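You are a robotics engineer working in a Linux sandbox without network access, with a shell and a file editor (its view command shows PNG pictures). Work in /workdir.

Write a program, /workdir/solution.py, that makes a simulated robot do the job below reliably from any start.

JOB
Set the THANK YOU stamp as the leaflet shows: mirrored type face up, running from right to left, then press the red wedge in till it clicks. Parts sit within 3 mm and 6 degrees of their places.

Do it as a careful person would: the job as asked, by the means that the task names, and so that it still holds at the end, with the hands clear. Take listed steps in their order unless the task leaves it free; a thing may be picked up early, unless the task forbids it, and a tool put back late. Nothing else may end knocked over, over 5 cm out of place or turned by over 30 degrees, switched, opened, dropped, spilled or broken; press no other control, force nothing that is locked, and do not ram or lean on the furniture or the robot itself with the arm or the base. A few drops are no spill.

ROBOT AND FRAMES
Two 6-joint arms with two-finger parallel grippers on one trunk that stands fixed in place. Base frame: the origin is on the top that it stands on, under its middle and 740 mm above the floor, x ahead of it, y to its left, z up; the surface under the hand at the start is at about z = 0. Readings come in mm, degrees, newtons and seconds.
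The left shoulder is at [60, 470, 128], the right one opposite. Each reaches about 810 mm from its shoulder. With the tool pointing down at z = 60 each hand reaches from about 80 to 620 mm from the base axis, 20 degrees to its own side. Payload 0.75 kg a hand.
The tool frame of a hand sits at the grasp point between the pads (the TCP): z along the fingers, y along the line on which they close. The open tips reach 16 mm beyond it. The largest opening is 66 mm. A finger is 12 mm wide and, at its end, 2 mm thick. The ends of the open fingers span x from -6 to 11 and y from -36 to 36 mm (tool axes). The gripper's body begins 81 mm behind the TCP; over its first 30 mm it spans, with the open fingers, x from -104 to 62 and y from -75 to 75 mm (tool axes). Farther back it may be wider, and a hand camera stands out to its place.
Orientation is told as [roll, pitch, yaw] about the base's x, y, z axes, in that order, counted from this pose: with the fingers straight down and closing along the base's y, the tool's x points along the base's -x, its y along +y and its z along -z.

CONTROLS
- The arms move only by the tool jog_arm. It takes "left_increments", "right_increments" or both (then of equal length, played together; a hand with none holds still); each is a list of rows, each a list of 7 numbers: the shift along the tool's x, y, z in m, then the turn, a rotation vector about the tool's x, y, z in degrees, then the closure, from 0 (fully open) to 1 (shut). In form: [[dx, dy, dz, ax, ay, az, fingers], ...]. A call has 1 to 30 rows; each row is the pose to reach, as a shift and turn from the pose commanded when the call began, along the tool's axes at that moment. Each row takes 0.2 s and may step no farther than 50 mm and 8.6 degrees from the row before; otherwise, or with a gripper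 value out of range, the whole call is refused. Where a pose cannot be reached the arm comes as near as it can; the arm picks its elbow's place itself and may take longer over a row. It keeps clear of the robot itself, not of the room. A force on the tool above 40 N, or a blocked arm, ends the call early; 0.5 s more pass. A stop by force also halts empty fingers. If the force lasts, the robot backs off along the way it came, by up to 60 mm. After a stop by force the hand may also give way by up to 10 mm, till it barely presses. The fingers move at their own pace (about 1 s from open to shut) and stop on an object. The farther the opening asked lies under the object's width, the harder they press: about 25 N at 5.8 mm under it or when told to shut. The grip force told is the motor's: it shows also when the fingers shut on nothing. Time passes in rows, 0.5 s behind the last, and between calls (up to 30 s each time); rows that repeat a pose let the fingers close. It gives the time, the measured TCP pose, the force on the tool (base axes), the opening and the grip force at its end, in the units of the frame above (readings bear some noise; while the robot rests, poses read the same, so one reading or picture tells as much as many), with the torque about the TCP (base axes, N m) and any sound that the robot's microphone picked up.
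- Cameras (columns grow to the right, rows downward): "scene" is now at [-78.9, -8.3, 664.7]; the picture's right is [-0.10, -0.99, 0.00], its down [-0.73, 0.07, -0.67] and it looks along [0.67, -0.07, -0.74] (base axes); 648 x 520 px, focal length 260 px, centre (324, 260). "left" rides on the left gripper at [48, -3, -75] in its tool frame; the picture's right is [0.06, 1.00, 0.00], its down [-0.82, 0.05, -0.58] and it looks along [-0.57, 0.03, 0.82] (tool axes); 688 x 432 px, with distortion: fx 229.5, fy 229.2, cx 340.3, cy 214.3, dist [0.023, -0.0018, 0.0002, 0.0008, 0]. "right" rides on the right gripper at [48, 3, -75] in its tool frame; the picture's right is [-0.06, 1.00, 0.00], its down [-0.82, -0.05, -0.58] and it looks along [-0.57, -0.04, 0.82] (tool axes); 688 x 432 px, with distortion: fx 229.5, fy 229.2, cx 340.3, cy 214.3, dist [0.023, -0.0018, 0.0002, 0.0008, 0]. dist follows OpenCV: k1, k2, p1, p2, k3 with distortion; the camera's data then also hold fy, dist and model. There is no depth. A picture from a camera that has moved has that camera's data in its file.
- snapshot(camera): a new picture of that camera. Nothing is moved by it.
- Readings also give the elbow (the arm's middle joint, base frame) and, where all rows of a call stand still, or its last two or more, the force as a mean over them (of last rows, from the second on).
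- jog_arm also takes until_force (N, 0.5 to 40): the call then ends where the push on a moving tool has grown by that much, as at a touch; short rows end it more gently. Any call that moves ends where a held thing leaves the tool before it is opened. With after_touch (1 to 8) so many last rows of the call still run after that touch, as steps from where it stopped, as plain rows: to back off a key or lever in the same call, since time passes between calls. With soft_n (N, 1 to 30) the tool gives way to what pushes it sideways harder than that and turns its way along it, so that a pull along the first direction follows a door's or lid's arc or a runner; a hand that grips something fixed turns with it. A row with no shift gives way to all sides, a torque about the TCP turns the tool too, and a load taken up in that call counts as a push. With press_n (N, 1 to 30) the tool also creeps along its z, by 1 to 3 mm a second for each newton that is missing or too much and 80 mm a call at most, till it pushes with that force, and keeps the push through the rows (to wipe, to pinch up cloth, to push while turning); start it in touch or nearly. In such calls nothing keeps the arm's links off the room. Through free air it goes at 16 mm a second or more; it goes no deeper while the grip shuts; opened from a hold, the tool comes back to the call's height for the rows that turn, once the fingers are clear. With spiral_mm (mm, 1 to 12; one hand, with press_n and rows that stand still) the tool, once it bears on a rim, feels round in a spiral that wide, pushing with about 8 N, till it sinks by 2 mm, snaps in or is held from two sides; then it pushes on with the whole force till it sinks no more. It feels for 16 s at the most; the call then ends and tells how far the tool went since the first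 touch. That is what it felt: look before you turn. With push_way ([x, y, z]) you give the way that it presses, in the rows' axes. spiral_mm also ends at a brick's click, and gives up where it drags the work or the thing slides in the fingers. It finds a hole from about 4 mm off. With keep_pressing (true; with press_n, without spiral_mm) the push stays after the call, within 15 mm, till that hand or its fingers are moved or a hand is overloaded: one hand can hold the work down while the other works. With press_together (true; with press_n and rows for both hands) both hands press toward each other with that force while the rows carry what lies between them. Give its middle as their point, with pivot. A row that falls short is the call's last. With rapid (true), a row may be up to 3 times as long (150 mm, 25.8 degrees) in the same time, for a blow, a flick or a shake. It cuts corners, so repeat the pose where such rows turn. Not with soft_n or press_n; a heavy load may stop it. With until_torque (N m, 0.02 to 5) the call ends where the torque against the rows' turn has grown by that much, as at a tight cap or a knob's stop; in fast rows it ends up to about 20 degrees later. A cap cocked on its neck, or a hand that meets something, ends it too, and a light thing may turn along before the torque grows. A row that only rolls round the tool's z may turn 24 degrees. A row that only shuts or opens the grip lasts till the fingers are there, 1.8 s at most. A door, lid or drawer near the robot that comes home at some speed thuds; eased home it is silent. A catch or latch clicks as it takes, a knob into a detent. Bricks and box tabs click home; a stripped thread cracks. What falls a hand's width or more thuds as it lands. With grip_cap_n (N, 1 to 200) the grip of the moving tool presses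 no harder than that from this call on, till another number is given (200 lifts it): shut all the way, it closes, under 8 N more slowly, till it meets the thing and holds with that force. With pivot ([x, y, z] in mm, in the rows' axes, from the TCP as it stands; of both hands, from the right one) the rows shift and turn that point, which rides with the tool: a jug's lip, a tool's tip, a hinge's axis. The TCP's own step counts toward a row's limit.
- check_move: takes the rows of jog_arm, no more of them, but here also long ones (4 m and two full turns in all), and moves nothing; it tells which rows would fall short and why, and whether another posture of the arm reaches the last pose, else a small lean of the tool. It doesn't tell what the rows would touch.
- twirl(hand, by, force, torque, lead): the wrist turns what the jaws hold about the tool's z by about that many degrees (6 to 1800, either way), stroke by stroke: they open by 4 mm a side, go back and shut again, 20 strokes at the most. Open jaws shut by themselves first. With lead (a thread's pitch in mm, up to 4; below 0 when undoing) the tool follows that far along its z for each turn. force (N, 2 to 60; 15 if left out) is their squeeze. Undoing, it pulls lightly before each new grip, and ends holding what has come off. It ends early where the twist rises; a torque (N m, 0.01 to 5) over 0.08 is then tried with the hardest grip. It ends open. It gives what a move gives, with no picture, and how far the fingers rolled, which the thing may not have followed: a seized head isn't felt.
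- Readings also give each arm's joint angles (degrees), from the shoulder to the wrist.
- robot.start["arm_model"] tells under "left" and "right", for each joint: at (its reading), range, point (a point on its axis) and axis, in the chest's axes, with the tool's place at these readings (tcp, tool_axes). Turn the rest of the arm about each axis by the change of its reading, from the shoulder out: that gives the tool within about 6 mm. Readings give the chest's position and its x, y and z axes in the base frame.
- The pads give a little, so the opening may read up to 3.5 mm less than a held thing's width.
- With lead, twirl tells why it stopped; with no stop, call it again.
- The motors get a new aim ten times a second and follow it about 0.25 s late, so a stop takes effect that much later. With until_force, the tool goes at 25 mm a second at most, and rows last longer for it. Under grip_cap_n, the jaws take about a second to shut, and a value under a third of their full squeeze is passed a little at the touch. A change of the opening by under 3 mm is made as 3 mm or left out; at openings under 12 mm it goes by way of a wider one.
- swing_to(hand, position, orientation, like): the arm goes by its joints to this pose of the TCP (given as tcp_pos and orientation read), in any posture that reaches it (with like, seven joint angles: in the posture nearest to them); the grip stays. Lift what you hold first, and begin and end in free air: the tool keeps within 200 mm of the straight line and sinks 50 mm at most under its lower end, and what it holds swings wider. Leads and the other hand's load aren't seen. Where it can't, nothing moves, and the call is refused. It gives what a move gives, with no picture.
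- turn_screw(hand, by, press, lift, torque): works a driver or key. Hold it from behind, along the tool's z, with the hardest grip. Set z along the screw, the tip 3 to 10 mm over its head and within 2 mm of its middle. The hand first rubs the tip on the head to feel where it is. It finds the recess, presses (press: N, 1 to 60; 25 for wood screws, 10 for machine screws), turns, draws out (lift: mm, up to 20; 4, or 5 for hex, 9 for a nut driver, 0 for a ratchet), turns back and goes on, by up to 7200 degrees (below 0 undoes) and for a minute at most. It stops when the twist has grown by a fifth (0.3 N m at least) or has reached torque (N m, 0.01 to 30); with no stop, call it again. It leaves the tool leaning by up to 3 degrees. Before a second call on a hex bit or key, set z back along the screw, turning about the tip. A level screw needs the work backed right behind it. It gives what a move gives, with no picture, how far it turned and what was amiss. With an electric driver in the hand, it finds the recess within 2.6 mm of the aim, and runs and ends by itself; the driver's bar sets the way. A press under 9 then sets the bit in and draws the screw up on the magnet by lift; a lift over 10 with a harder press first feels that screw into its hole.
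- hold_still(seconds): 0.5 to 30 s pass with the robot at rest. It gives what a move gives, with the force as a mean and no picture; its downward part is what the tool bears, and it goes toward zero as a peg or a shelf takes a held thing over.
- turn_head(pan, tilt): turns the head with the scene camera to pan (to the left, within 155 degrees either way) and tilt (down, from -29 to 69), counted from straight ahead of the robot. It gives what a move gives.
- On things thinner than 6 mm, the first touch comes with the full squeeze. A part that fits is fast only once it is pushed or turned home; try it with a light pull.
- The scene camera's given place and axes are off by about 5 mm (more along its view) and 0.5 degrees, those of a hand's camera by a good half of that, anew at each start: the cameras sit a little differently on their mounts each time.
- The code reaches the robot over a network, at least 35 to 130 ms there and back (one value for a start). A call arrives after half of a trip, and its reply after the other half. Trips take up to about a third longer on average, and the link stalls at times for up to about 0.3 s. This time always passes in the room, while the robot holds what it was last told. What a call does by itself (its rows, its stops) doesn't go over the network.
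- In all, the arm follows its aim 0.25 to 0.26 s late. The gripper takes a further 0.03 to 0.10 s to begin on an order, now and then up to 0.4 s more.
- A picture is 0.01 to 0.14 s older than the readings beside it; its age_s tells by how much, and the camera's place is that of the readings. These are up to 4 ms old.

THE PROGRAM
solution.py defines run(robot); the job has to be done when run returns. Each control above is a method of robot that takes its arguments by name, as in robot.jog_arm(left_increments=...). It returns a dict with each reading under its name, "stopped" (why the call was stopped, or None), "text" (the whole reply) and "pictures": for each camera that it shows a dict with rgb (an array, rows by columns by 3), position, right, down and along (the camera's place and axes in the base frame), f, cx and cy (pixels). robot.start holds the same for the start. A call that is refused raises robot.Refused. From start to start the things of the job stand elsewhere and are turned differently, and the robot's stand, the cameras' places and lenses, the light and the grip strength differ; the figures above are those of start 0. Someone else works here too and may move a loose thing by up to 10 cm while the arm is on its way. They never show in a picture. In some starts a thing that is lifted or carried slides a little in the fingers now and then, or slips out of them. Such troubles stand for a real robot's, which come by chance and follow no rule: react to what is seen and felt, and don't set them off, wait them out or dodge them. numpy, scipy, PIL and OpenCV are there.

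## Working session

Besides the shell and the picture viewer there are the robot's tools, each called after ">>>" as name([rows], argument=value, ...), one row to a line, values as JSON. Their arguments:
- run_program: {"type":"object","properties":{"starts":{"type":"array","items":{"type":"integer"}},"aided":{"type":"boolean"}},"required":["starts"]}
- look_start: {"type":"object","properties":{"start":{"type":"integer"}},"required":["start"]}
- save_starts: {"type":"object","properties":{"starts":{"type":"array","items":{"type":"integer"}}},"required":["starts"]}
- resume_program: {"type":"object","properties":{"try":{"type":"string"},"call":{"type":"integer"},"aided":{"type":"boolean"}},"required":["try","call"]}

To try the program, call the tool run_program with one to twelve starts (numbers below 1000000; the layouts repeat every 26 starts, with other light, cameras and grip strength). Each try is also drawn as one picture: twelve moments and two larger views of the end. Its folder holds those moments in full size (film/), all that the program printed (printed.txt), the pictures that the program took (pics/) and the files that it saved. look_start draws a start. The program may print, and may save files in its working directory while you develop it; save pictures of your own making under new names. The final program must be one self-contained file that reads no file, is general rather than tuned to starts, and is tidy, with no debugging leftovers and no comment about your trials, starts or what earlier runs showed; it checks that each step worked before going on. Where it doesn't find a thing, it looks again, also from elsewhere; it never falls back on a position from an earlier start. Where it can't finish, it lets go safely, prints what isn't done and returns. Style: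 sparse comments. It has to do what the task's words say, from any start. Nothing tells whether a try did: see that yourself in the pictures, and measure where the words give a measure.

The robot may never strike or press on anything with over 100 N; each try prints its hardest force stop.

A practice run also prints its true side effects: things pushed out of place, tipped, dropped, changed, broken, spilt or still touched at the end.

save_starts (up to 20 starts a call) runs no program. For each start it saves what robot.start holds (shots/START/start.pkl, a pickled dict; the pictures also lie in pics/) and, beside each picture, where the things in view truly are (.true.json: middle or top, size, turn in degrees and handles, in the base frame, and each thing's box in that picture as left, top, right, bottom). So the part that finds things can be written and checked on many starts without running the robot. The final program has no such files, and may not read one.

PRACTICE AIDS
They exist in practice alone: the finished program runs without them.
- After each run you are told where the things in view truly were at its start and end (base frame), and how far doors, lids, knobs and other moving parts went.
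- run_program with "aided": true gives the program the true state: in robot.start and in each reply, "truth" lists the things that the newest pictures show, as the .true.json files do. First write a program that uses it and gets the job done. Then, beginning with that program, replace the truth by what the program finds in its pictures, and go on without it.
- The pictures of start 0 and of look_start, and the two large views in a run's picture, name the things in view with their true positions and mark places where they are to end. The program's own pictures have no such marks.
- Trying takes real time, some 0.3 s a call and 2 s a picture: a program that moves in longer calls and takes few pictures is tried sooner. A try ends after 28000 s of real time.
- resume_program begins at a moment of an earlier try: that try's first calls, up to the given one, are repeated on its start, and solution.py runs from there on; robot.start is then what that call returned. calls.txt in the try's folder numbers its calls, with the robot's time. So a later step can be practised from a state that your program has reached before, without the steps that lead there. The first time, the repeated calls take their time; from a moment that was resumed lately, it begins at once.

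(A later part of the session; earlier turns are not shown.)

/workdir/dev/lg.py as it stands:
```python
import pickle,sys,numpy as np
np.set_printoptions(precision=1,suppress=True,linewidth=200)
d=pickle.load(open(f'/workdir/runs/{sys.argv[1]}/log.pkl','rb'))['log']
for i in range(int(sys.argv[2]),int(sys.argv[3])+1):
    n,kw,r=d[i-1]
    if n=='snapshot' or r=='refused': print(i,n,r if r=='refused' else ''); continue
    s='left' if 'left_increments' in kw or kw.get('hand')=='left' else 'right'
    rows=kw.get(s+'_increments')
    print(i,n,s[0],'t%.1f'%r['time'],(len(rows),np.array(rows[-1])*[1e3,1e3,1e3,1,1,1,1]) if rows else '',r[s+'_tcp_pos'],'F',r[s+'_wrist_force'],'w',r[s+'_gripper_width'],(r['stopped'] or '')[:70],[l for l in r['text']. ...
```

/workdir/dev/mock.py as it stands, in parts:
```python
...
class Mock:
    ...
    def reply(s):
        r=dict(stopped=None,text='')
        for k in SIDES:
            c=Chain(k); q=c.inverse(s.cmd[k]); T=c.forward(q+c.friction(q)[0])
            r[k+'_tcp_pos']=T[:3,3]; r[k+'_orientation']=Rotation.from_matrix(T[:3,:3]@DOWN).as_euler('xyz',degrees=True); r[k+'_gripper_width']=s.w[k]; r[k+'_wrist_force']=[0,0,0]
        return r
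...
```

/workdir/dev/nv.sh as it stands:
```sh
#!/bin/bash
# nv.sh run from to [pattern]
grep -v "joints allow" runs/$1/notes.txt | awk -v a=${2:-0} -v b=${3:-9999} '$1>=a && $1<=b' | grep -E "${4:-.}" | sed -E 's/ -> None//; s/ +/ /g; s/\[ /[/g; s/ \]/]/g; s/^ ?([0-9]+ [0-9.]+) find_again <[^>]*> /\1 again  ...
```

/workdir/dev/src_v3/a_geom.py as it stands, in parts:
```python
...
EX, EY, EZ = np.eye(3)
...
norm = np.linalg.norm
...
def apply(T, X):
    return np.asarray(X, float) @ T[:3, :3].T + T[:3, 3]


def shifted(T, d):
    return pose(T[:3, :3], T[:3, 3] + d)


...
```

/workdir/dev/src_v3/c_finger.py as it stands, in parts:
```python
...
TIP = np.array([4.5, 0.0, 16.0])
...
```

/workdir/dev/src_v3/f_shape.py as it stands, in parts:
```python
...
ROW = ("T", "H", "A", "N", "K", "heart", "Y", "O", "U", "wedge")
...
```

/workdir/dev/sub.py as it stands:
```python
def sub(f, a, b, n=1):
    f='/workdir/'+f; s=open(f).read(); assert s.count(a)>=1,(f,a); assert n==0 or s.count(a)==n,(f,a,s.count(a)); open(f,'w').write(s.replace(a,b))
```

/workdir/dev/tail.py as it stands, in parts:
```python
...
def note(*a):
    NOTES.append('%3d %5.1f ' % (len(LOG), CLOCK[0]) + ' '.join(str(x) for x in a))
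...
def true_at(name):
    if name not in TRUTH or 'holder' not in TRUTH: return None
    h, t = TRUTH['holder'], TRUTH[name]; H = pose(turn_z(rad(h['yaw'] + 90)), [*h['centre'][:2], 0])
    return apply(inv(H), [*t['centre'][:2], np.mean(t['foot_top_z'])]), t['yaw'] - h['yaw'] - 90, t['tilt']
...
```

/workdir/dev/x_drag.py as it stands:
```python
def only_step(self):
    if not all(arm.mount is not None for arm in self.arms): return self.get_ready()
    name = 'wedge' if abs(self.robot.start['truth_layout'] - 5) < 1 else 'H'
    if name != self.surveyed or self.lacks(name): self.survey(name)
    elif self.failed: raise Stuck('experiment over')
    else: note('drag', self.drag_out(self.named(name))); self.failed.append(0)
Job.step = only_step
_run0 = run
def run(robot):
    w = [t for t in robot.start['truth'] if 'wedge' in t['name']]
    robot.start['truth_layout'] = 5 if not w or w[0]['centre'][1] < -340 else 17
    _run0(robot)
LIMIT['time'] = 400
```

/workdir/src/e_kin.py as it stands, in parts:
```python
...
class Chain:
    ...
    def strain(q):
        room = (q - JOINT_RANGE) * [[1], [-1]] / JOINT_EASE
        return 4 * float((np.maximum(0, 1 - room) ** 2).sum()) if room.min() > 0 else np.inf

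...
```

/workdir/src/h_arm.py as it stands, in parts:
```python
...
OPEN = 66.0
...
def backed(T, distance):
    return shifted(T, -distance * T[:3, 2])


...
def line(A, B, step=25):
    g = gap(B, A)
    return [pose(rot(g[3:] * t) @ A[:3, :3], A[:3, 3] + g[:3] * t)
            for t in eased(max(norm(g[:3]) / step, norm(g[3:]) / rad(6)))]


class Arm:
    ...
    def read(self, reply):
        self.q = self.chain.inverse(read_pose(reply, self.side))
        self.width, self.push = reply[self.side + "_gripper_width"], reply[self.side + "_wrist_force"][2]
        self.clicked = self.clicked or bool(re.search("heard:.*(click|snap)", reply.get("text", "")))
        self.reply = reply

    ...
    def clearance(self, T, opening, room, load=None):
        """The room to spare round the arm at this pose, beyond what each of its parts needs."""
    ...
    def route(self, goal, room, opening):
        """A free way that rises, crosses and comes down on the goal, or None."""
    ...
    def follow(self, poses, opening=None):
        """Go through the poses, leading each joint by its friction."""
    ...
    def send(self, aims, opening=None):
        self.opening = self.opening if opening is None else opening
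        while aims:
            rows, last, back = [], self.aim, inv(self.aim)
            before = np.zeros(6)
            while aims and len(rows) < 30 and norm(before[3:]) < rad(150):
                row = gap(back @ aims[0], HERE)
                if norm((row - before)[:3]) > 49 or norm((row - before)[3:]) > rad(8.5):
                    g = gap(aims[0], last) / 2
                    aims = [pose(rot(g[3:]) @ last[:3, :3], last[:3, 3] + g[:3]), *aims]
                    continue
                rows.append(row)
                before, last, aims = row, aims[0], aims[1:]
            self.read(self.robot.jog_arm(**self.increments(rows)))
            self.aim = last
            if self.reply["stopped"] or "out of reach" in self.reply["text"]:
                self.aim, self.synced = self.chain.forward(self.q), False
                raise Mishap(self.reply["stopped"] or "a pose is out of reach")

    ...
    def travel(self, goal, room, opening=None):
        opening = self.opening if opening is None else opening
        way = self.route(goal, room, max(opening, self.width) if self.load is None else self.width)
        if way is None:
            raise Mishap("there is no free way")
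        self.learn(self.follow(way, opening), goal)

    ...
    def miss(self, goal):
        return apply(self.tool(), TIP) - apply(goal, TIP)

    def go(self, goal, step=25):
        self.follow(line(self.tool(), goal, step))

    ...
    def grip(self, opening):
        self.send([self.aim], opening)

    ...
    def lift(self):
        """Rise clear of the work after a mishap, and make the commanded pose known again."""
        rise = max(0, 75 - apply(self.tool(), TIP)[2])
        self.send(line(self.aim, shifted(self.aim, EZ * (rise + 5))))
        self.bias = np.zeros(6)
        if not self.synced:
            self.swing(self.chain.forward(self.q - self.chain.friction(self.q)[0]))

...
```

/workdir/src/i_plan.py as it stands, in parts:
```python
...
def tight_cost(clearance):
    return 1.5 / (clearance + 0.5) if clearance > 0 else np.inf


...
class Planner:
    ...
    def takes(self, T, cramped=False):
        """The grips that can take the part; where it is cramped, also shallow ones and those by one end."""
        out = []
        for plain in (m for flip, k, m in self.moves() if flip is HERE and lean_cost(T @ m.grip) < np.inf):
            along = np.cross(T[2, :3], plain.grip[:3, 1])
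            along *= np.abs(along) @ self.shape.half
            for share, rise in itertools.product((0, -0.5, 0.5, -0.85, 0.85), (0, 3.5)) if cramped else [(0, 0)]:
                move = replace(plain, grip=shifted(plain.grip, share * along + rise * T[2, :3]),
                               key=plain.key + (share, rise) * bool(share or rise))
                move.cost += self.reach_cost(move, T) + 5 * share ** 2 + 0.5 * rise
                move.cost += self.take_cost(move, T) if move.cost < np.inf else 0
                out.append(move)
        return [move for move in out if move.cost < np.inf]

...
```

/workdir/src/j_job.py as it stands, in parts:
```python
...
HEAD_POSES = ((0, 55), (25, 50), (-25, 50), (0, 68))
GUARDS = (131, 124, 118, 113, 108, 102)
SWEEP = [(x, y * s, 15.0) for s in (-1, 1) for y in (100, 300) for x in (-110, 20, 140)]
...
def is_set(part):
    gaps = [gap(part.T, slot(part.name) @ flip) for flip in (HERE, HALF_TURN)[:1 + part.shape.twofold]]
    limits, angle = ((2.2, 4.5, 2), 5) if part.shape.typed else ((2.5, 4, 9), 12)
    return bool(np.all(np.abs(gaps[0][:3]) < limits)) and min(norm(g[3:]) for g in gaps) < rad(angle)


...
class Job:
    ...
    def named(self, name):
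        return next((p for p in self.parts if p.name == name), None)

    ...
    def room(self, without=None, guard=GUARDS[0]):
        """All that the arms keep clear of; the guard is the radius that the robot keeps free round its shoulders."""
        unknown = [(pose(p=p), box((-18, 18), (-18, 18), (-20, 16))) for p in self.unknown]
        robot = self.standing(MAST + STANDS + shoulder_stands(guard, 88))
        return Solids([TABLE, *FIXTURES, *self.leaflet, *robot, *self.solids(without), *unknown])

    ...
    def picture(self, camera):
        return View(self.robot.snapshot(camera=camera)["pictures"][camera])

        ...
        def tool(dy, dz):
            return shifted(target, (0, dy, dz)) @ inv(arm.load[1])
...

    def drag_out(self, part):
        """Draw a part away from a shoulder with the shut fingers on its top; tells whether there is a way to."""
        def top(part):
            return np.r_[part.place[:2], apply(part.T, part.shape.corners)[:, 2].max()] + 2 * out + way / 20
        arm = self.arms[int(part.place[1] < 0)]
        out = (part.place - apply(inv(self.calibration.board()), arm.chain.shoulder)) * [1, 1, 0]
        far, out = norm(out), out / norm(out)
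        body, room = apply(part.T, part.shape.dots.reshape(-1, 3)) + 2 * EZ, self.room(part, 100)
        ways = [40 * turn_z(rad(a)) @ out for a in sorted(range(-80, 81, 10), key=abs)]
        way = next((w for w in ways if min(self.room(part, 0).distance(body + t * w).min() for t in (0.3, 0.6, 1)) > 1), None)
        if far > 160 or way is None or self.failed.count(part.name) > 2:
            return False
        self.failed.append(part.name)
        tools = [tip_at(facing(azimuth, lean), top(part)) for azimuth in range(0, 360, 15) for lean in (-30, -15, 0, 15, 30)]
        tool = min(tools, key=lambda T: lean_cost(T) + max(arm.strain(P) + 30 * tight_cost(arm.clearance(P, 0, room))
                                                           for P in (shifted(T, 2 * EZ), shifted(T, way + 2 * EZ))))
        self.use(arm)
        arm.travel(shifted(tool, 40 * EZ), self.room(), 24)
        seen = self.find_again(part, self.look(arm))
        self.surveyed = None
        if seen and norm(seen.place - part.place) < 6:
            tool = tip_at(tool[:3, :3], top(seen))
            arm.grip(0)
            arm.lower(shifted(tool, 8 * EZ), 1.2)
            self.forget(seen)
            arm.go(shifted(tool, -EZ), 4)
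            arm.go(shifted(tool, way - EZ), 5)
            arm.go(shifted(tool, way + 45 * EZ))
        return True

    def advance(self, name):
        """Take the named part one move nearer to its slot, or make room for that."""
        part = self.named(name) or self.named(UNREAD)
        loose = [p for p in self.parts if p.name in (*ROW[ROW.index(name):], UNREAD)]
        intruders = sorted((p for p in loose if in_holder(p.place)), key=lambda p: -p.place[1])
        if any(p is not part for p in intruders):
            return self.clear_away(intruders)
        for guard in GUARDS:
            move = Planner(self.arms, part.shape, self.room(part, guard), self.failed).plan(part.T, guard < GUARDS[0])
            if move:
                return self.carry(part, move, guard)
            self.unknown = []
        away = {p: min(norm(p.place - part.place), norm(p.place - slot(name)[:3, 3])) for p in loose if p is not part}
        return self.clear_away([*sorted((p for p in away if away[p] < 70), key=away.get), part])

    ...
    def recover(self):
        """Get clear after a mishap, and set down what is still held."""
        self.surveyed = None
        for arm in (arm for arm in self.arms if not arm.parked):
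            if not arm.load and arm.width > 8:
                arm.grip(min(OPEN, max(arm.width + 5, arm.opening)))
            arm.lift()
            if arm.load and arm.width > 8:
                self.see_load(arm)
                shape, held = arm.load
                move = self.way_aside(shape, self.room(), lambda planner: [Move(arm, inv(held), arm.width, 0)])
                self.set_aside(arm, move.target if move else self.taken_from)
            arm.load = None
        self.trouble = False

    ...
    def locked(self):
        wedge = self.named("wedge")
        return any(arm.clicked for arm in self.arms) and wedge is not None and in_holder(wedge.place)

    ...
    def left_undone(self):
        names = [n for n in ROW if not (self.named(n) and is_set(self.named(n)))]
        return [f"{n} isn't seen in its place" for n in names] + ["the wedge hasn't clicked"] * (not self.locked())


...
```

```bash
cd /workdir && grep -h "TEXT" runs/021*/notes.txt | cut -c1-220; python dev/lg.py 021_start5 41 43;  python dev/lg.py 021_start17 36 38
```

```text
 41  79.8 TEXT jog_arm None ["right hand out of reach, approached as far as the arm can: row 9 (row 9: the arm would meet the robot's body; short by 17.0 mm and 0.0 degrees)"]
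 37  73.8 TEXT jog_arm None ["right hand out of reach, approached as far as the arm can: row 15 (row 15: the arm would meet the robot's body; short by 3.0 mm and 0.0 degrees)"]
 40  80.8 TEXT jog_arm None ["right hand out of reach, approached as far as the arm can: row 15 (row 15: the arm would meet the robot's body; short by 3.0 mm and 0.0 degrees)"]
 42  77.1 TEXT jog_arm None ["right hand out of reach, approached as far as the arm can: row 9 (row 9: the arm would meet the robot's body; short by 16.0 mm and 0.0 degrees)"]
 41  80.4 TEXT jog_arm None ["right hand out of reach, approached as far as the arm can: row 9 (row 9: the arm would meet the robot's body; short by 17.0 mm and 0.0 degrees)"]
41 jog_arm l t74.7 (2, array([ 9. ,  2.3, -4.9, -0. ,  0.1, -5.9,  0. ])) [229.1, 380.8, 246.9] F [3.6, -1.8, 3.0] w 65.9  []
42 jog_arm r t77.1 (11, array([ 78. ,  52.5, 185.3,   2.3,  17.2,  -6.6,   0.6])) [142.1, -365.9, 98.7] F [0.1, 0.2, 2.9] w 23.8  []
43 jog_arm r t78.0 (1, array([0. , 0. , 0. , 0. , 0. , 0. , 0.6])) [141.7, -365.5, 98.2] F [1.3, 1.8, 3.4] w 28.4  []
36 snapshot 
37 jog_arm r t73.8 (17, array([  54.6, -110.7,  -23.3,   -0.7,   36.7,   45.4,    0.6])) [157.0, -366.6, 101.3] F [1.4, 0.1, 3.2] w 24.6  []
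38 jog_arm r t74.8 (1, array([0. , 0. , 0. , 0. , 0. , 0. , 0.6])) [156.8, -367.3, 100.4] F [2.0, 1.7, 2.5] w 29.4  []
```

```bash
cd /workdir/dev && python - <<'E'
from sub import sub
sub('src/h_arm.py','''        opening = self.opening if opening is None else opening
        way = self.route(goal''','''        opening = self.opening if opening is None else opening
        if self.load is None and opening < self.opening and self.clearance(goal, self.opening, room) < 0:
            self.grip(opening)
        way = self.route(goal''')
sub('src/j_job.py','''        names = [n for n in ROW if not (self.named(n) and is_set(self.named(n)))]
        return [f"{n} isn't seen in its place" for n in names] + ["the wedge hasn't clicked"] * (not self.locked())
''','''        names = ", ".join(n for n in ROW if not (self.named(n) and is_set(self.named(n))))
        return [f"not seen in place: {names}"] * bool(names) + ["the wedge hasn't clicked"] * (not self.locked())
''')
E
cd ..; ./build.sh dev/x_drag.py
```

```text
1885 solution.py
```

>>> run_program(starts=[5,83,17], aided=true)

```text
start 5: the program ran to its end; ended at 84 s after 48 calls; force stops 0; side effects: none; picture: runs/022_start5/film.png
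truly, at the start (base frame, mm): letter t block middle [255.0, 299.0, 12.0], turned -110.0 degrees; letter h block middle [220.0, -311.0, 20.0], turned -22.0 degrees; letter a block middle [201.0, -214.0, 20.0], turned 19.0 degrees; letter n block middle [328.0, 306.0, 12.0], turned -6.0 degrees; letter k block middle [180.0, -261.0, 20.0], turned -46.0 degrees; heart block middle [107.0, 186.0, 16.0], turned 144.0 degrees; letter y block middle [246.0, 217.0, 20.0], turned -38.0 degrees; letter o block middle [345.0, 163.0, 12.0], turned -42.0 degrees; letter u block middle [249.0, -218.0, 20.0], turned -152.0 degrees; locking wedge middle [127.0, -364.0, 7.0], turned 21.0 degrees; leaflet middle [468.0, -143.0, 133.0], turned -93.0 degrees; letter l block middle [257.0, -256.0, 20.0], turned -87.0 degrees; letter e block middle [177.0, 170.0, 20.0], turned -95.0 degrees; stamp holder middle [202.0, -43.0, 19.0], turned -90.0 degrees; type board middle [217.0, -43.0, 8.0], turned -90.0 degrees
truly, at the end (base frame, mm): letter t block middle [255.0, 299.0, 12.0], turned -110.0 degrees; letter h block middle [220.0, -311.0, 20.0], turned -22.0 degrees; letter a block middle [201.0, -214.0, 20.0], turned 19.0 degrees; letter n block middle [328.0, 306.0, 12.0], turned -6.0 degrees; letter k block middle [180.0, -261.0, 20.0], turned -46.0 degrees; heart block middle [107.0, 186.0, 16.0], turned 144.0 degrees; letter y block middle [246.0, 217.0, 20.0], turned -38.0 degrees; letter o block middle [345.0, 163.0, 12.0], turned -42.0 degrees; letter u block middle [249.0, -218.0, 20.0], turned -152.0 degrees; locking wedge middle [127.0, -364.0, 7.0], turned 21.0 degrees; letter l block middle [257.0, -256.0, 20.0], turned -87.0 degrees; letter e block middle [177.0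, 170.0, 20.0], turned -95.0 degrees; leaflet middle [468.0, -143.0, 133.0], turned -93.0 degrees; stamp holder middle [202.0, -43.0, 19.0], turned -90.0 degrees; type board middle [217.0, -43.0, 8.0], turned -90.0 degrees
Not done: experiment over; not seen in place: T, H, A, N, K, heart, Y, O, U, wedge; the wedge hasn't clicked
calls 48 sim 84 real 85 cpu 9 mishaps [' 43 travel a pose is out of reach']

start 83: the program ran to its end; ended at 87 s after 48 calls; force stops 0; side effects: none; picture: runs/022_start83/film.png
truly, at the start (base frame, mm): letter t block middle [255.0, 299.0, 12.0], turned -110.0 degrees; letter h block middle [220.0, -311.0, 20.0], turned -22.0 degrees; letter a block middle [201.0, -214.0, 20.0], turned 19.0 degrees; letter n block middle [328.0, 306.0, 12.0], turned -6.0 degrees; letter k block middle [180.0, -261.0, 20.0], turned -46.0 degrees; heart block middle [107.0, 186.0, 16.0], turned 144.0 degrees; letter y block middle [246.0, 217.0, 20.0], turned -38.0 degrees; letter o block middle [345.0, 163.0, 12.0], turned -42.0 degrees; letter u block middle [249.0, -218.0, 20.0], turned -152.0 degrees; locking wedge middle [127.0, -364.0, 7.0], turned 21.0 degrees; leaflet middle [468.0, -143.0, 133.0], turned -93.0 degrees; letter l block middle [257.0, -256.0, 20.0], turned -87.0 degrees; letter e block middle [177.0, 170.0, 20.0], turned -95.0 degrees; stamp holder middle [202.0, -43.0, 19.0], turned -90.0 degrees; type board middle [217.0, -43.0, 8.0], turned -90.0 degrees
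truly, at the end (base frame, mm): letter t block middle [255.0, 299.0, 12.0], turned -110.0 degrees; letter h block middle [220.0, -311.0, 20.0], turned -22.0 degrees; letter a block middle [201.0, -214.0, 20.0], turned 19.0 degrees; letter n block middle [328.0, 306.0, 12.0], turned -6.0 degrees; letter k block middle [180.0, -261.0, 20.0], turned -46.0 degrees; heart block middle [107.0, 186.0, 16.0], turned 144.0 degrees; letter y block middle [246.0, 217.0, 20.0], turned -38.0 degrees; letter o block middle [345.0, 163.0, 12.0], turned -42.0 degrees; letter u block middle [249.0, -218.0, 20.0], turned -152.0 degrees; locking wedge middle [127.0, -364.0, 7.0], turned 21.0 degrees; letter l block middle [257.0, -256.0, 20.0], turned -87.0 degrees; letter e block middle [177.0, 170.0, 20.0], turned -95.0 degrees; leaflet middle [468.0, -143.0, 133.0], turned -93.0 degrees; stamp holder middle [202.0, -43.0, 19.0], turned -90.0 degrees; type board middle [217.0, -43.0, 8.0], turned -90.0 degrees
Not done: experiment over; not seen in place: T, H, A, N, K, heart, Y, O, U, wedge; the wedge hasn't clicked
calls 48 sim 87 real 86 cpu 9 mishaps [' 40 travel a pose is out of reach']

start 17: the program ran to its end; ended at 91 s after 48 calls; force stops 0; side effects: none; picture: runs/022_start17/film.png
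truly, at the start (base frame, mm): letter t block middle [346.0, 184.0, 12.0], turned 30.0 degrees; letter h block middle [147.0, -373.0, 12.0], turned -179.0 degrees; letter a block middle [108.0, -281.0, 16.0], turned -134.0 degrees; letter n block middle [311.0, 271.0, 16.0], turned -15.0 degrees; letter k block middle [247.0, -373.0, 12.0], turned -152.0 degrees; heart block middle [195.0, 134.0, 20.0], turned -101.0 degrees; letter y block middle [232.0, 305.0, 12.0], turned -147.0 degrees; letter o block middle [219.0, 219.0, 20.0], turned -164.0 degrees; letter u block middle [232.0, -220.0, 20.0], turned -42.0 degrees; locking wedge middle [109.0, -214.0, 7.0], turned -90.0 degrees; leaflet middle [455.0, -92.0, 133.0], turned -84.0 degrees; stamp holder middle [202.0, -43.0, 19.0], turned -90.0 degrees; type board middle [217.0, -43.0, 8.0], turned -90.0 degrees; letter e block middle [177.0, 170.0, 20.0], turned -95.0 degrees; letter l block middle [257.0, -256.0, 20.0], turned -87.0 degrees
truly, at the end (base frame, mm): letter t block middle [346.0, 184.0, 12.0], turned 30.0 degrees; letter h block middle [145.0, -372.0, 12.0], turned -179.0 degrees; letter a block middle [108.0, -281.0, 16.0], turned -134.0 degrees; letter n block middle [311.0, 271.0, 16.0], turned -15.0 degrees; letter k block middle [247.0, -373.0, 12.0], turned -152.0 degrees; heart block middle [195.0, 134.0, 20.0], turned -101.0 degrees; letter y block middle [232.0, 305.0, 12.0], turned -147.0 degrees; letter o block middle [219.0, 219.0, 20.0], turned -164.0 degrees; letter u block middle [232.0, -220.0, 20.0], turned -42.0 degrees; locking wedge middle [109.0, -214.0, 7.0], turned -90.0 degrees; letter l block middle [257.0, -256.0, 20.0], turned -87.0 degrees; letter e block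 middle [177.0, 170.0, 20.0], turned -95.0 degrees; leaflet middle [455.0, -92.0, 133.0], turned -84.0 degrees; stamp holder middle [202.0, -43.0, 19.0], turned -90.0 degrees; type board middle [217.0, -43.0, 8.0], turned -90.0 degrees
Not done: experiment over; not seen in place: T, H, A, N, K, heart, Y, O, U, wedge; the wedge hasn't clicked
calls 48 sim 91 real 91 cpu 11 mishaps []
```

```bash
cd /workdir && for s in 5 83 17; do W=230 dev/nv.sh 022_start$s 38 50 | cut -c1-230; done; python dev/lg.py 022_start5 41 44
```

```text
 38 68.8 travel [132.2 203.3 116.1] az0 lean0 66.0 miss [1.8 0.8 -0.9]  F[1.0, -0.4, 2.6] 
 39 68.8 look_at [142.3 205.9 12.5] None -> view[182. 207. 193.] 
 39 68.8 examine [142.3 205.9 12.5] -> <O [143.2 206.3 12.5] yaw140 tilt0 flat m0.96 q0.57 n1 | err [0.2 0.3 0.] yaw-42 tilt0> 
 42 76.3 grip 24 23.8 
 43 78.7 TEXT jog_arm None ["right hand out of reach, approached as far as the arm can: row 9 (row 9: the arm would meet the robot's body; short by 16.0 mm and 0.0 degrees)"]
 43 78.7 MISHAP travel a pose is out of reach
 43 78.7 > recover
 44 79.7 grip 28.8 28.4 
 46 81.6 > survey wedge
 39 76.1 grip 24 23.7 
 40 78.8 TEXT jog_arm None ["right hand out of reach, approached as far as the arm can: row 10 (row 10: the arm would meet the robot's body; short by 8.0 mm and 0.0 degrees)"]
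 40 78.8 MISHAP travel a pose is out of reach
 40 78.8 > recover
 41 79.8 grip 28.7 28.6 
 42 81.1 REFUSED swing_to it found no way there; nothing moved
 43 81.1 > recover
 44 82.9 grip 33.6 33.5 
 46 84.9 > survey wedge
38 75.1 again view[-72. -330. 166.] -> <H [-54.9 -330.3 12.5] yaw1 tilt0 flat m0.96 q0.64 n2 | err [0.1 -0.3 0.] yaw-179 tilt0> 
 39 76.4 grip 0 0.0 
 40 77.8 lower [-43.4 -326.1 45.6] az-165 lean15 1.2 miss [0.5 0.1 -0.3]  F[1.2, 0.5, 3.1] 
 41 79.2 go [-43.4 -326.1 36.6] az-165 lean15 4 miss [1.8 0.2 3.5]  F[-2.3, -5.1, 29.0] 
 42 81.8 go [-5.1 -314.4 36.6] az-165 lean15 5 miss [0.7 0.4 -0.1]  F[-4.1, -1.3, 0.7] 
 43 83.2 go [-5.1 -314.4 82.6] az-165 lean15 miss [0.4 -0.6 -0.1]  F[0.5, 0.4, -4.6] 
 43 83.2 drag True
 43 83.2 > survey H
 46 88.6 travel [-51.9 -309.3 115.6] az-120 lean0 66.0 miss [-0.8 -0.7 -0.4]  F[-0.5, 0.1, 4.2] 
 47 88.6 look_at [-61.3 -319.4 12.5] None -> view[-81. -354. 193.] 
 47 88.6 examine [-61.3 -319.4 12.5] -> <H [-56.9 -329.7 12.5] yaw1 tilt0 flat m0.96 q0.59 n1 | err [0.1 -0.7 0.] yaw-179 tilt0> 
41 jog_arm l t75.0 (2, array([ 9.1,  2.3, -4.9, -0. ,  0.1, -5.9,  0. ])) [229.2, 380.1, 247.2] F [3.9, -1.7, 1.4] w 65.9  []
42 jog_arm r t76.3 (1, array([0. , 0. , 0. , 0. , 0. , 0. , 0.6])) [231.1, -381.7, 251.5] F [0.4, 2.4, 0.5] w 23.8  []
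43 jog_arm r t78.7 (11, array([ 77.6,  52.4, 185.1,   2.3,  17.2,  -6.6,   0.6])) [142.8, -367.0, 96.1] F [1.4, 0.1, 3.3] w 23.8  []
44 jog_arm r t79.7 (1, array([0. , 0. , 0. , 0. , 0. , 0. , 0.6])) [142.7, -367.0, 95.8] F [1.1, 1.4, 2.2] w 28.4  []
```

```bash
cd /workdir/dev && python - <<'E'
from sub import sub
sub('src/j_job.py','''max(arm.strain(P) + 30 * tight_cost(arm.clearance(P, 0, room))
                                                           for P in (shifted(T, 2 * EZ), shifted(T, way + 2 * EZ))))''','''max(arm.strain(P) + 60 * tight_cost(arm.clearance(P, 24, room))
                                                           for P in (shifted(T, 15 * EZ), shifted(T, way + 15 * EZ))))''')
sub('src/j_job.py','arm.travel(shifted(tool, 40 * EZ), self.room(), 24)','arm.travel(backed(tool, 40), self.room(), 24)')
sub('src/j_job.py','''            arm.go(shifted(tool, -EZ), 4)
            arm.go(shifted(tool, way - EZ), 5)
''','''            free = arm.push
            for height in np.arange(4, -3, -0.7):
                arm.follow([shifted(tool, height * EZ)])
                note(height, arm.push, arm.miss(tool))
                if arm.push > free + 4:
                    break
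            for t in range(1, 5):
                arm.follow([shifted(tool, way * (t - s) / 4 + height * EZ) for s in (.75, .5, .25, 0)])
                note(t, arm.reply[arm.side + '_wrist_force'], arm.miss(tool), true_at(part.name))
                self.picture(arm.side)
''')
E
cd ..; ./build.sh dev/x_drag.py
```

```text
1893 solution.py
```

>>> run_program(starts=[5,83,17], aided=true)

```text
start 5: the program ran to its end; ended at 103 s after 57 calls; force stops 0; side effects: none; picture: runs/023_start5/film.png
truly, at the start (base frame, mm): letter t block middle [255.0, 299.0, 12.0], turned -110.0 degrees; letter h block middle [220.0, -311.0, 20.0], turned -22.0 degrees; letter a block middle [201.0, -214.0, 20.0], turned 19.0 degrees; letter n block middle [328.0, 306.0, 12.0], turned -6.0 degrees; letter k block middle [180.0, -261.0, 20.0], turned -46.0 degrees; heart block middle [107.0, 186.0, 16.0], turned 144.0 degrees; letter y block middle [246.0, 217.0, 20.0], turned -38.0 degrees; letter o block middle [345.0, 163.0, 12.0], turned -42.0 degrees; letter u block middle [249.0, -218.0, 20.0], turned -152.0 degrees; locking wedge middle [127.0, -364.0, 7.0], turned 21.0 degrees; leaflet middle [468.0, -143.0, 133.0], turned -93.0 degrees; letter l block middle [257.0, -256.0, 20.0], turned -87.0 degrees; letter e block middle [177.0, 170.0, 20.0], turned -95.0 degrees; stamp holder middle [202.0, -43.0, 19.0], turned -90.0 degrees; type board middle [217.0, -43.0, 8.0], turned -90.0 degrees
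truly, at the end (base frame, mm): letter t block middle [255.0, 299.0, 12.0], turned -110.0 degrees; letter h block middle [220.0, -311.0, 20.0], turned -22.0 degrees; letter a block middle [201.0, -214.0, 20.0], turned 19.0 degrees; letter n block middle [328.0, 306.0, 12.0], turned -6.0 degrees; letter k block middle [180.0, -261.0, 20.0], turned -46.0 degrees; heart block middle [107.0, 186.0, 16.0], turned 144.0 degrees; letter y block middle [246.0, 217.0, 20.0], turned -38.0 degrees; letter o block middle [345.0, 163.0, 12.0], turned -42.0 degrees; letter u block middle [249.0, -218.0, 20.0], turned -152.0 degrees; locking wedge middle [127.0, -364.0, 7.0], turned 21.0 degrees; letter l block middle [257.0, -256.0, 20.0], turned -87.0 degrees; letter e block middle [177.0, 170.0, 20.0], turned -95.0 degrees; leaflet middle [468.0, -143.0, 133.0], turned -93.0 degrees; stamp holder middle [202.0, -43.0, 19.0], turned -90.0 degrees; type board middle [217.0, -43.0, 8.0], turned -90.0 degrees
Not done: experiment over; not seen in place: T, H, A, N, K, heart, Y, O, U, wedge; the wedge hasn't clicked
calls 57 sim 103 real 112 cpu 11 mishaps []

start 83: the program ran to its end; ended at 116 s after 70 calls; force stops 0; side effects: none; picture: runs/023_start83/film.png
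truly, at the start (base frame, mm): letter t block middle [255.0, 299.0, 12.0], turned -110.0 degrees; letter h block middle [220.0, -311.0, 20.0], turned -22.0 degrees; letter a block middle [201.0, -214.0, 20.0], turned 19.0 degrees; letter n block middle [328.0, 306.0, 12.0], turned -6.0 degrees; letter k block middle [180.0, -261.0, 20.0], turned -46.0 degrees; heart block middle [107.0, 186.0, 16.0], turned 144.0 degrees; letter y block middle [246.0, 217.0, 20.0], turned -38.0 degrees; letter o block middle [345.0, 163.0, 12.0], turned -42.0 degrees; letter u block middle [249.0, -218.0, 20.0], turned -152.0 degrees; locking wedge middle [127.0, -364.0, 7.0], turned 21.0 degrees; leaflet middle [468.0, -143.0, 133.0], turned -93.0 degrees; letter l block middle [257.0, -256.0, 20.0], turned -87.0 degrees; letter e block middle [177.0, 170.0, 20.0], turned -95.0 degrees; stamp holder middle [202.0, -43.0, 19.0], turned -90.0 degrees; type board middle [217.0, -43.0, 8.0], turned -90.0 degrees
truly, at the end (base frame, mm): letter t block middle [255.0, 299.0, 12.0], turned -110.0 degrees; letter h block middle [220.0, -311.0, 20.0], turned -22.0 degrees; letter a block middle [201.0, -214.0, 20.0], turned 19.0 degrees; letter n block middle [328.0, 306.0, 12.0], turned -6.0 degrees; letter k block middle [180.0, -261.0, 20.0], turned -46.0 degrees; heart block middle [107.0, 186.0, 16.0], turned 144.0 degrees; letter y block middle [246.0, 217.0, 20.0], turned -38.0 degrees; letter o block middle [345.0, 163.0, 12.0], turned -42.0 degrees; letter u block middle [249.0, -218.0, 20.0], turned -152.0 degrees; locking wedge middle [127.0, -364.0, 7.0], turned 21.0 degrees; letter l block middle [257.0, -256.0, 20.0], turned -87.0 degrees; letter e block middle [177.0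, 170.0, 20.0], turned -95.0 degrees; leaflet middle [468.0, -143.0, 133.0], turned -93.0 degrees; stamp holder middle [202.0, -43.0, 19.0], turned -90.0 degrees; type board middle [217.0, -43.0, 8.0], turned -90.0 degrees
Not done: experiment over; not seen in place: T, H, A, N, K, heart, Y, O, U, wedge; the wedge hasn't clicked
calls 70 sim 116 real 126 cpu 10 mishaps []

start 17: the program ran to its end; ended at 97 s after 59 calls; force stops 0; side effects: none; picture: runs/023_start17/film.png
truly, at the start (base frame, mm): letter t block middle [346.0, 184.0, 12.0], turned 30.0 degrees; letter h block middle [147.0, -373.0, 12.0], turned -179.0 degrees; letter a block middle [108.0, -281.0, 16.0], turned -134.0 degrees; letter n block middle [311.0, 271.0, 16.0], turned -15.0 degrees; letter k block middle [247.0, -373.0, 12.0], turned -152.0 degrees; heart block middle [195.0, 134.0, 20.0], turned -101.0 degrees; letter y block middle [232.0, 305.0, 12.0], turned -147.0 degrees; letter o block middle [219.0, 219.0, 20.0], turned -164.0 degrees; letter u block middle [232.0, -220.0, 20.0], turned -42.0 degrees; locking wedge middle [109.0, -214.0, 7.0], turned -90.0 degrees; leaflet middle [455.0, -92.0, 133.0], turned -84.0 degrees; stamp holder middle [202.0, -43.0, 19.0], turned -90.0 degrees; type board middle [217.0, -43.0, 8.0], turned -90.0 degrees; letter e block middle [177.0, 170.0, 20.0], turned -95.0 degrees; letter l block middle [257.0, -256.0, 20.0], turned -87.0 degrees
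truly, at the end (base frame, mm): letter t block middle [346.0, 184.0, 12.0], turned 30.0 degrees; letter h block middle [147.0, -375.0, 12.0], turned -175.0 degrees; letter a block middle [108.0, -281.0, 16.0], turned -134.0 degrees; letter n block middle [311.0, 271.0, 16.0], turned -15.0 degrees; letter k block middle [247.0, -373.0, 12.0], turned -152.0 degrees; heart block middle [195.0, 134.0, 20.0], turned -101.0 degrees; letter y block middle [232.0, 305.0, 12.0], turned -147.0 degrees; letter o block middle [219.0, 219.0, 20.0], turned -164.0 degrees; letter u block middle [232.0, -220.0, 20.0], turned -42.0 degrees; locking wedge middle [109.0, -214.0, 7.0], turned -90.0 degrees; letter l block middle [257.0, -256.0, 20.0], turned -87.0 degrees; letter e block middle [177.0, 170.0, 20.0], turned -95.0 degrees; leaflet middle [455.0, -92.0, 133.0], turned -84.0 degrees; stamp holder middle [202.0, -43.0, 19.0], turned -90.0 degrees; type board middle [217.0, -43.0, 8.0], turned -90.0 degrees
Not done: experiment over; not seen in place: T, H, A, N, K, heart, Y, O, U, wedge; the wedge hasn't clicked
calls 59 sim 97 real 109 cpu 11 mishaps []
```

```bash
cd /workdir && for s in 5 83 17; do W=230 dev/nv.sh 023_start$s 38 65 | cut -c1-180; done
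```

```text
 38 68.2 travel [132.2 203.3 116.] az0 lean0 66.0 miss [0.3 1.1 -1.8]  F[0.9, -0.1, 3.4] 
 39 68.2 look_at [142.3 205.9 12.5] None -> view[181. 206. 192.] 
 39 68.2 examine [142.3 205.9 12.5] -> <O [143.2 206.3 12.5] yaw140 tilt0 flat m0.96 q0.57 n1 | err [0.2 0.3 0.] yaw-42 tilt0> 
 42 75.7 grip 24 23.8 
 43 78.5 travel [-55. -310.1 66.9] az-150 lean15 24 miss [0.8 -0.8 -0.1]  F[0.4, 0.1, 2.4] 
44 78.5 again view[-78. -324. 153.] -> <wedge [-74.6 -321.5 7.] yaw-146 tilt90 flat m0.00 q0.58 n3 | err [0.4 -0.5 -0.] yaw21 tilt90> 
 45 79.6 grip 0 0.0 
 46 81.0 lower [-64.1 -315.4 36.3] az-150 lean15 1.2 miss [0.1 0.5 0.7]  F[1.2, -0.5, 2.8] 
 47 81.7 TEXT jog_arm None ["right hand out of reach, approached as far as the arm can: row 1 (row 1: the arm would meet the robot's body; short by 5.0 mm and 0.0 degrees)"]
 47 81.7 > recover
 49 83.8 > survey wedge
 52 89.1 travel [-70.7 -308.6 117.3] az-120 lean0 66.0 miss [1.1 -0.7 0.4]  F[1.3, -0.6, 3.4] 
 53 89.1 look_at [-76.3 -316.9 12.5] None -> view[-95. -351. 194.] 
 54 95.3 travel [-11.9 -316.1 80.5] az0 lean8 66.0 miss [-0.4 0.1 0.2]  F[0.2, -0.4, 3.4] 
 55 95.3 look_at [-76.3 -316.9 12.5] -> view[46. -317. 149.] 
 55 95.3 examine [-76.3 -316.9 12.5] -> <wedge [-74.3 -321.4 7.] yaw-113 tilt90 flat m0.00 q0.53 n2 | err [0.7 -0.4 0.] yaw21 tilt90> (2.0s)
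 39 75.5 grip 24 23.7 
 40 78.4 travel [-54.8 -310.2 66.9] az-150 lean15 24 miss [-0.8 0.1 -1.]  F[0.7, -0.6, 2.8] 
41 78.4 again view[-82. -321. 147.] -> <wedge [-74.6 -321.5 7.] yaw-122 tilt90 flat m0.00 q0.56 n3 | err [0.4 -0.5 -0.] yaw21 tilt90> 
 42 79.8 grip 0 0.0 
 43 81.3 lower [-64.1 -315.4 36.3] az-150 lean15 1.2 miss [0.2 -0.1 0.3]  F[1.2, 0.4, 3.0] 
 44 82.1 4.0 2.6 [0.4 -0. 7.2]
 45 82.9 3.3 2.5 [0.3 -0.1 7.2]
 46 83.8 2.5999999999999996 3.2 [0.2 -0.2 7.1]
 47 84.6 1.8999999999999995 2.4 [0.6 -0. 6.1]
 48 85.5 1.1999999999999993 4.5 [0.5 -0.1 6.]
 49 86.3 0.4999999999999991 2.9 [0.4 -0.1 5.9]
 50 87.2 -0.20000000000000107 1.6 [0.3 -0.2 5.9]
 51 88.0 -0.9000000000000012 2.8 [0.2 -0.3 5.8]
 52 88.8 -1.6000000000000014 2.0 [0.2 -0.4 5.7]
 53 89.7 -2.3000000000000016 1.9 [0.1 -0.4 5.7]
 54 91.1 1 [-2.5, -2.1, -0.5] [12. 3.3 6.6] (array([-75., -321., 7.]), 21.0, 90)
 56 92.7 2 [-3.3, -2.7, -0.2] [21. 3.6 7.5] (array([-75., -321., 7.]), 21.0, 90)
 58 94.2 3 [-3.3, -1.5, 0.3] [30.8 3.8 7.2] (array([-75., -321., 7.]), 21.0, 90)
 60 95.8 4 [-2.9, -1.7, -0.1] [41.6 4.8 6.9] (array([-75., -321., 7.]), 21.0, 90)
 62 97.4 go [-24.3 -311.7 73.3] az-150 lean15 miss [1.2 0.9 9.1]  F[0.4, 0.5, -4.1] 
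 62 97.4 drag True
 62 97.4 > survey wedge
 65 102.9 travel [-67.6 -310.7 122.4] az-120 lean0 66.0 miss [1.1 -0.4 9.3]  F[0.1, 0.3, 2.7] 
 38 74.2 grip 24 24.6 
 39 76.6 travel [-33.3 -323.4 76.2] az-165 lean15 24 miss [-0.6 -0.5 1.]  F[0.1, 0.1, 3.9] 
40 76.6 again view[-64. -329. 166.] -> <H [-54.8 -330.3 12.5] yaw1 tilt0 flat m0.96 q0.75 n2 | err [0.2 -0.3 0.] yaw-179 tilt0> 
 41 78.2 grip 0 0.0 
 42 79.5 lower [-43.4 -326.1 45.6] az-165 lean15 1.2 miss [0.4 0.7 -0.3]  F[1.6, -0.1, 2.4] 
 43 80.3 4.0 3.4 [0.3 0.4 3.6]
 44 81.1 3.3 1.4 [0.3 0.3 3.2]
 45 81.8 2.5999999999999996 11.8 [0.3 0. 3.1]
 46 83.2 1 [-3.7, -2.6, 0.9] [11.8 3.3 1.8] (array([-55. , -332. , 12.5]), -175.0, 0)
 48 84.7 2 [-3.8, -2.6, 0.4] [21.2 6.6 3.] (array([-55. , -332. , 12.5]), -175.0, 0)
 50 86.1 3 [-3.9, -1.7, 0.1] [29.9 8.2 2.9] (array([-55. , -332. , 12.5]), -175.0, 0)
 52 87.6 4 [-4.5, -2.7, -1.6] [40.2 11.5 3.5] (array([-55. , -332. , 12.5]), -175.0, 0)
 54 89.3 go [-5.1 -314.4 82.6] az-165 lean15 miss [1.1 -0.5 0.3]  F[0.8, -0.2, -4.7] 
 54 89.3 drag True
 54 89.3 > survey H
 57 94.7 travel [-49.4 -311.9 115.6] az-120 lean0 66.0 miss [-0.7 -0.6 -0.4]  F[-0.2, -0.9, 1.8] 
 58 94.7 look_at [-58.7 -321.9 12.5] None -> view[-78. -356. 193.] 
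 58 94.7 examine [-58.7 -321.9 12.5] -> <H [-55.1 -332.1 12.5] yaw5 tilt0 flat m0.96 q0.58 n1 | err [-0.1 -0.1 0.] yaw-175 tilt0> 
```

```bash
cd /workdir/dev && python - <<'E'
from sub import sub
s=open('/workdir/src/j_job.py').read()
a,b=s.index('    def drag_out('),s.index('    def advance(')
open('/workdir/src/j_job.py','w').write(s[:a]+s[b:])
sub('src/j_job.py','''            if not arm.load and arm.width > 8:
                arm.grip(min(OPEN, max(arm.width + 5, arm.opening)))
''','''            if not arm.load and arm.width > max(8, arm.opening + 3):
                arm.grip(min(OPEN, arm.width + 5))
''')
sub('src/h_arm.py','''        rise = max(0, 75 - apply(self.tool(), TIP)[2])
        self.send(line(self.aim, shifted(self.aim, EZ * (rise + 5))))
''','''        rise = max(5, 80 - apply(self.tool(), TIP)[2])
        out = (self.aim[:3, 3] - self.chain.shoulder) * [1, 1, 0]
        self.send(line(self.aim, shifted(self.aim, rise * (EZ + out / 300 * (norm(out) < 175)))))
''')
sub('src/i_plan.py','(0, -0.5, 0.5, -0.85, 0.85), (0, 3.5))','(0, -0.4, 0.4, -0.75, 0.75), (0, 3))')
sub('src/j_job.py','GUARDS = (131, 124, 118, 113, 108, 102)','GUARDS = (131, 122, 115, 110, 103)')
E
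OMP_NUM_THREADS=1 python mock.py 5 17 2>&1 | tail; cd ..; ./build.sh
```

```text
5 wedge:ggr56(0.4, 3)L40r15l2 13s max 10.5
17 H:gr18(0.75, 0)L40r0 wedge:r44r15l2 10s max 6.3
1843 solution.py
```

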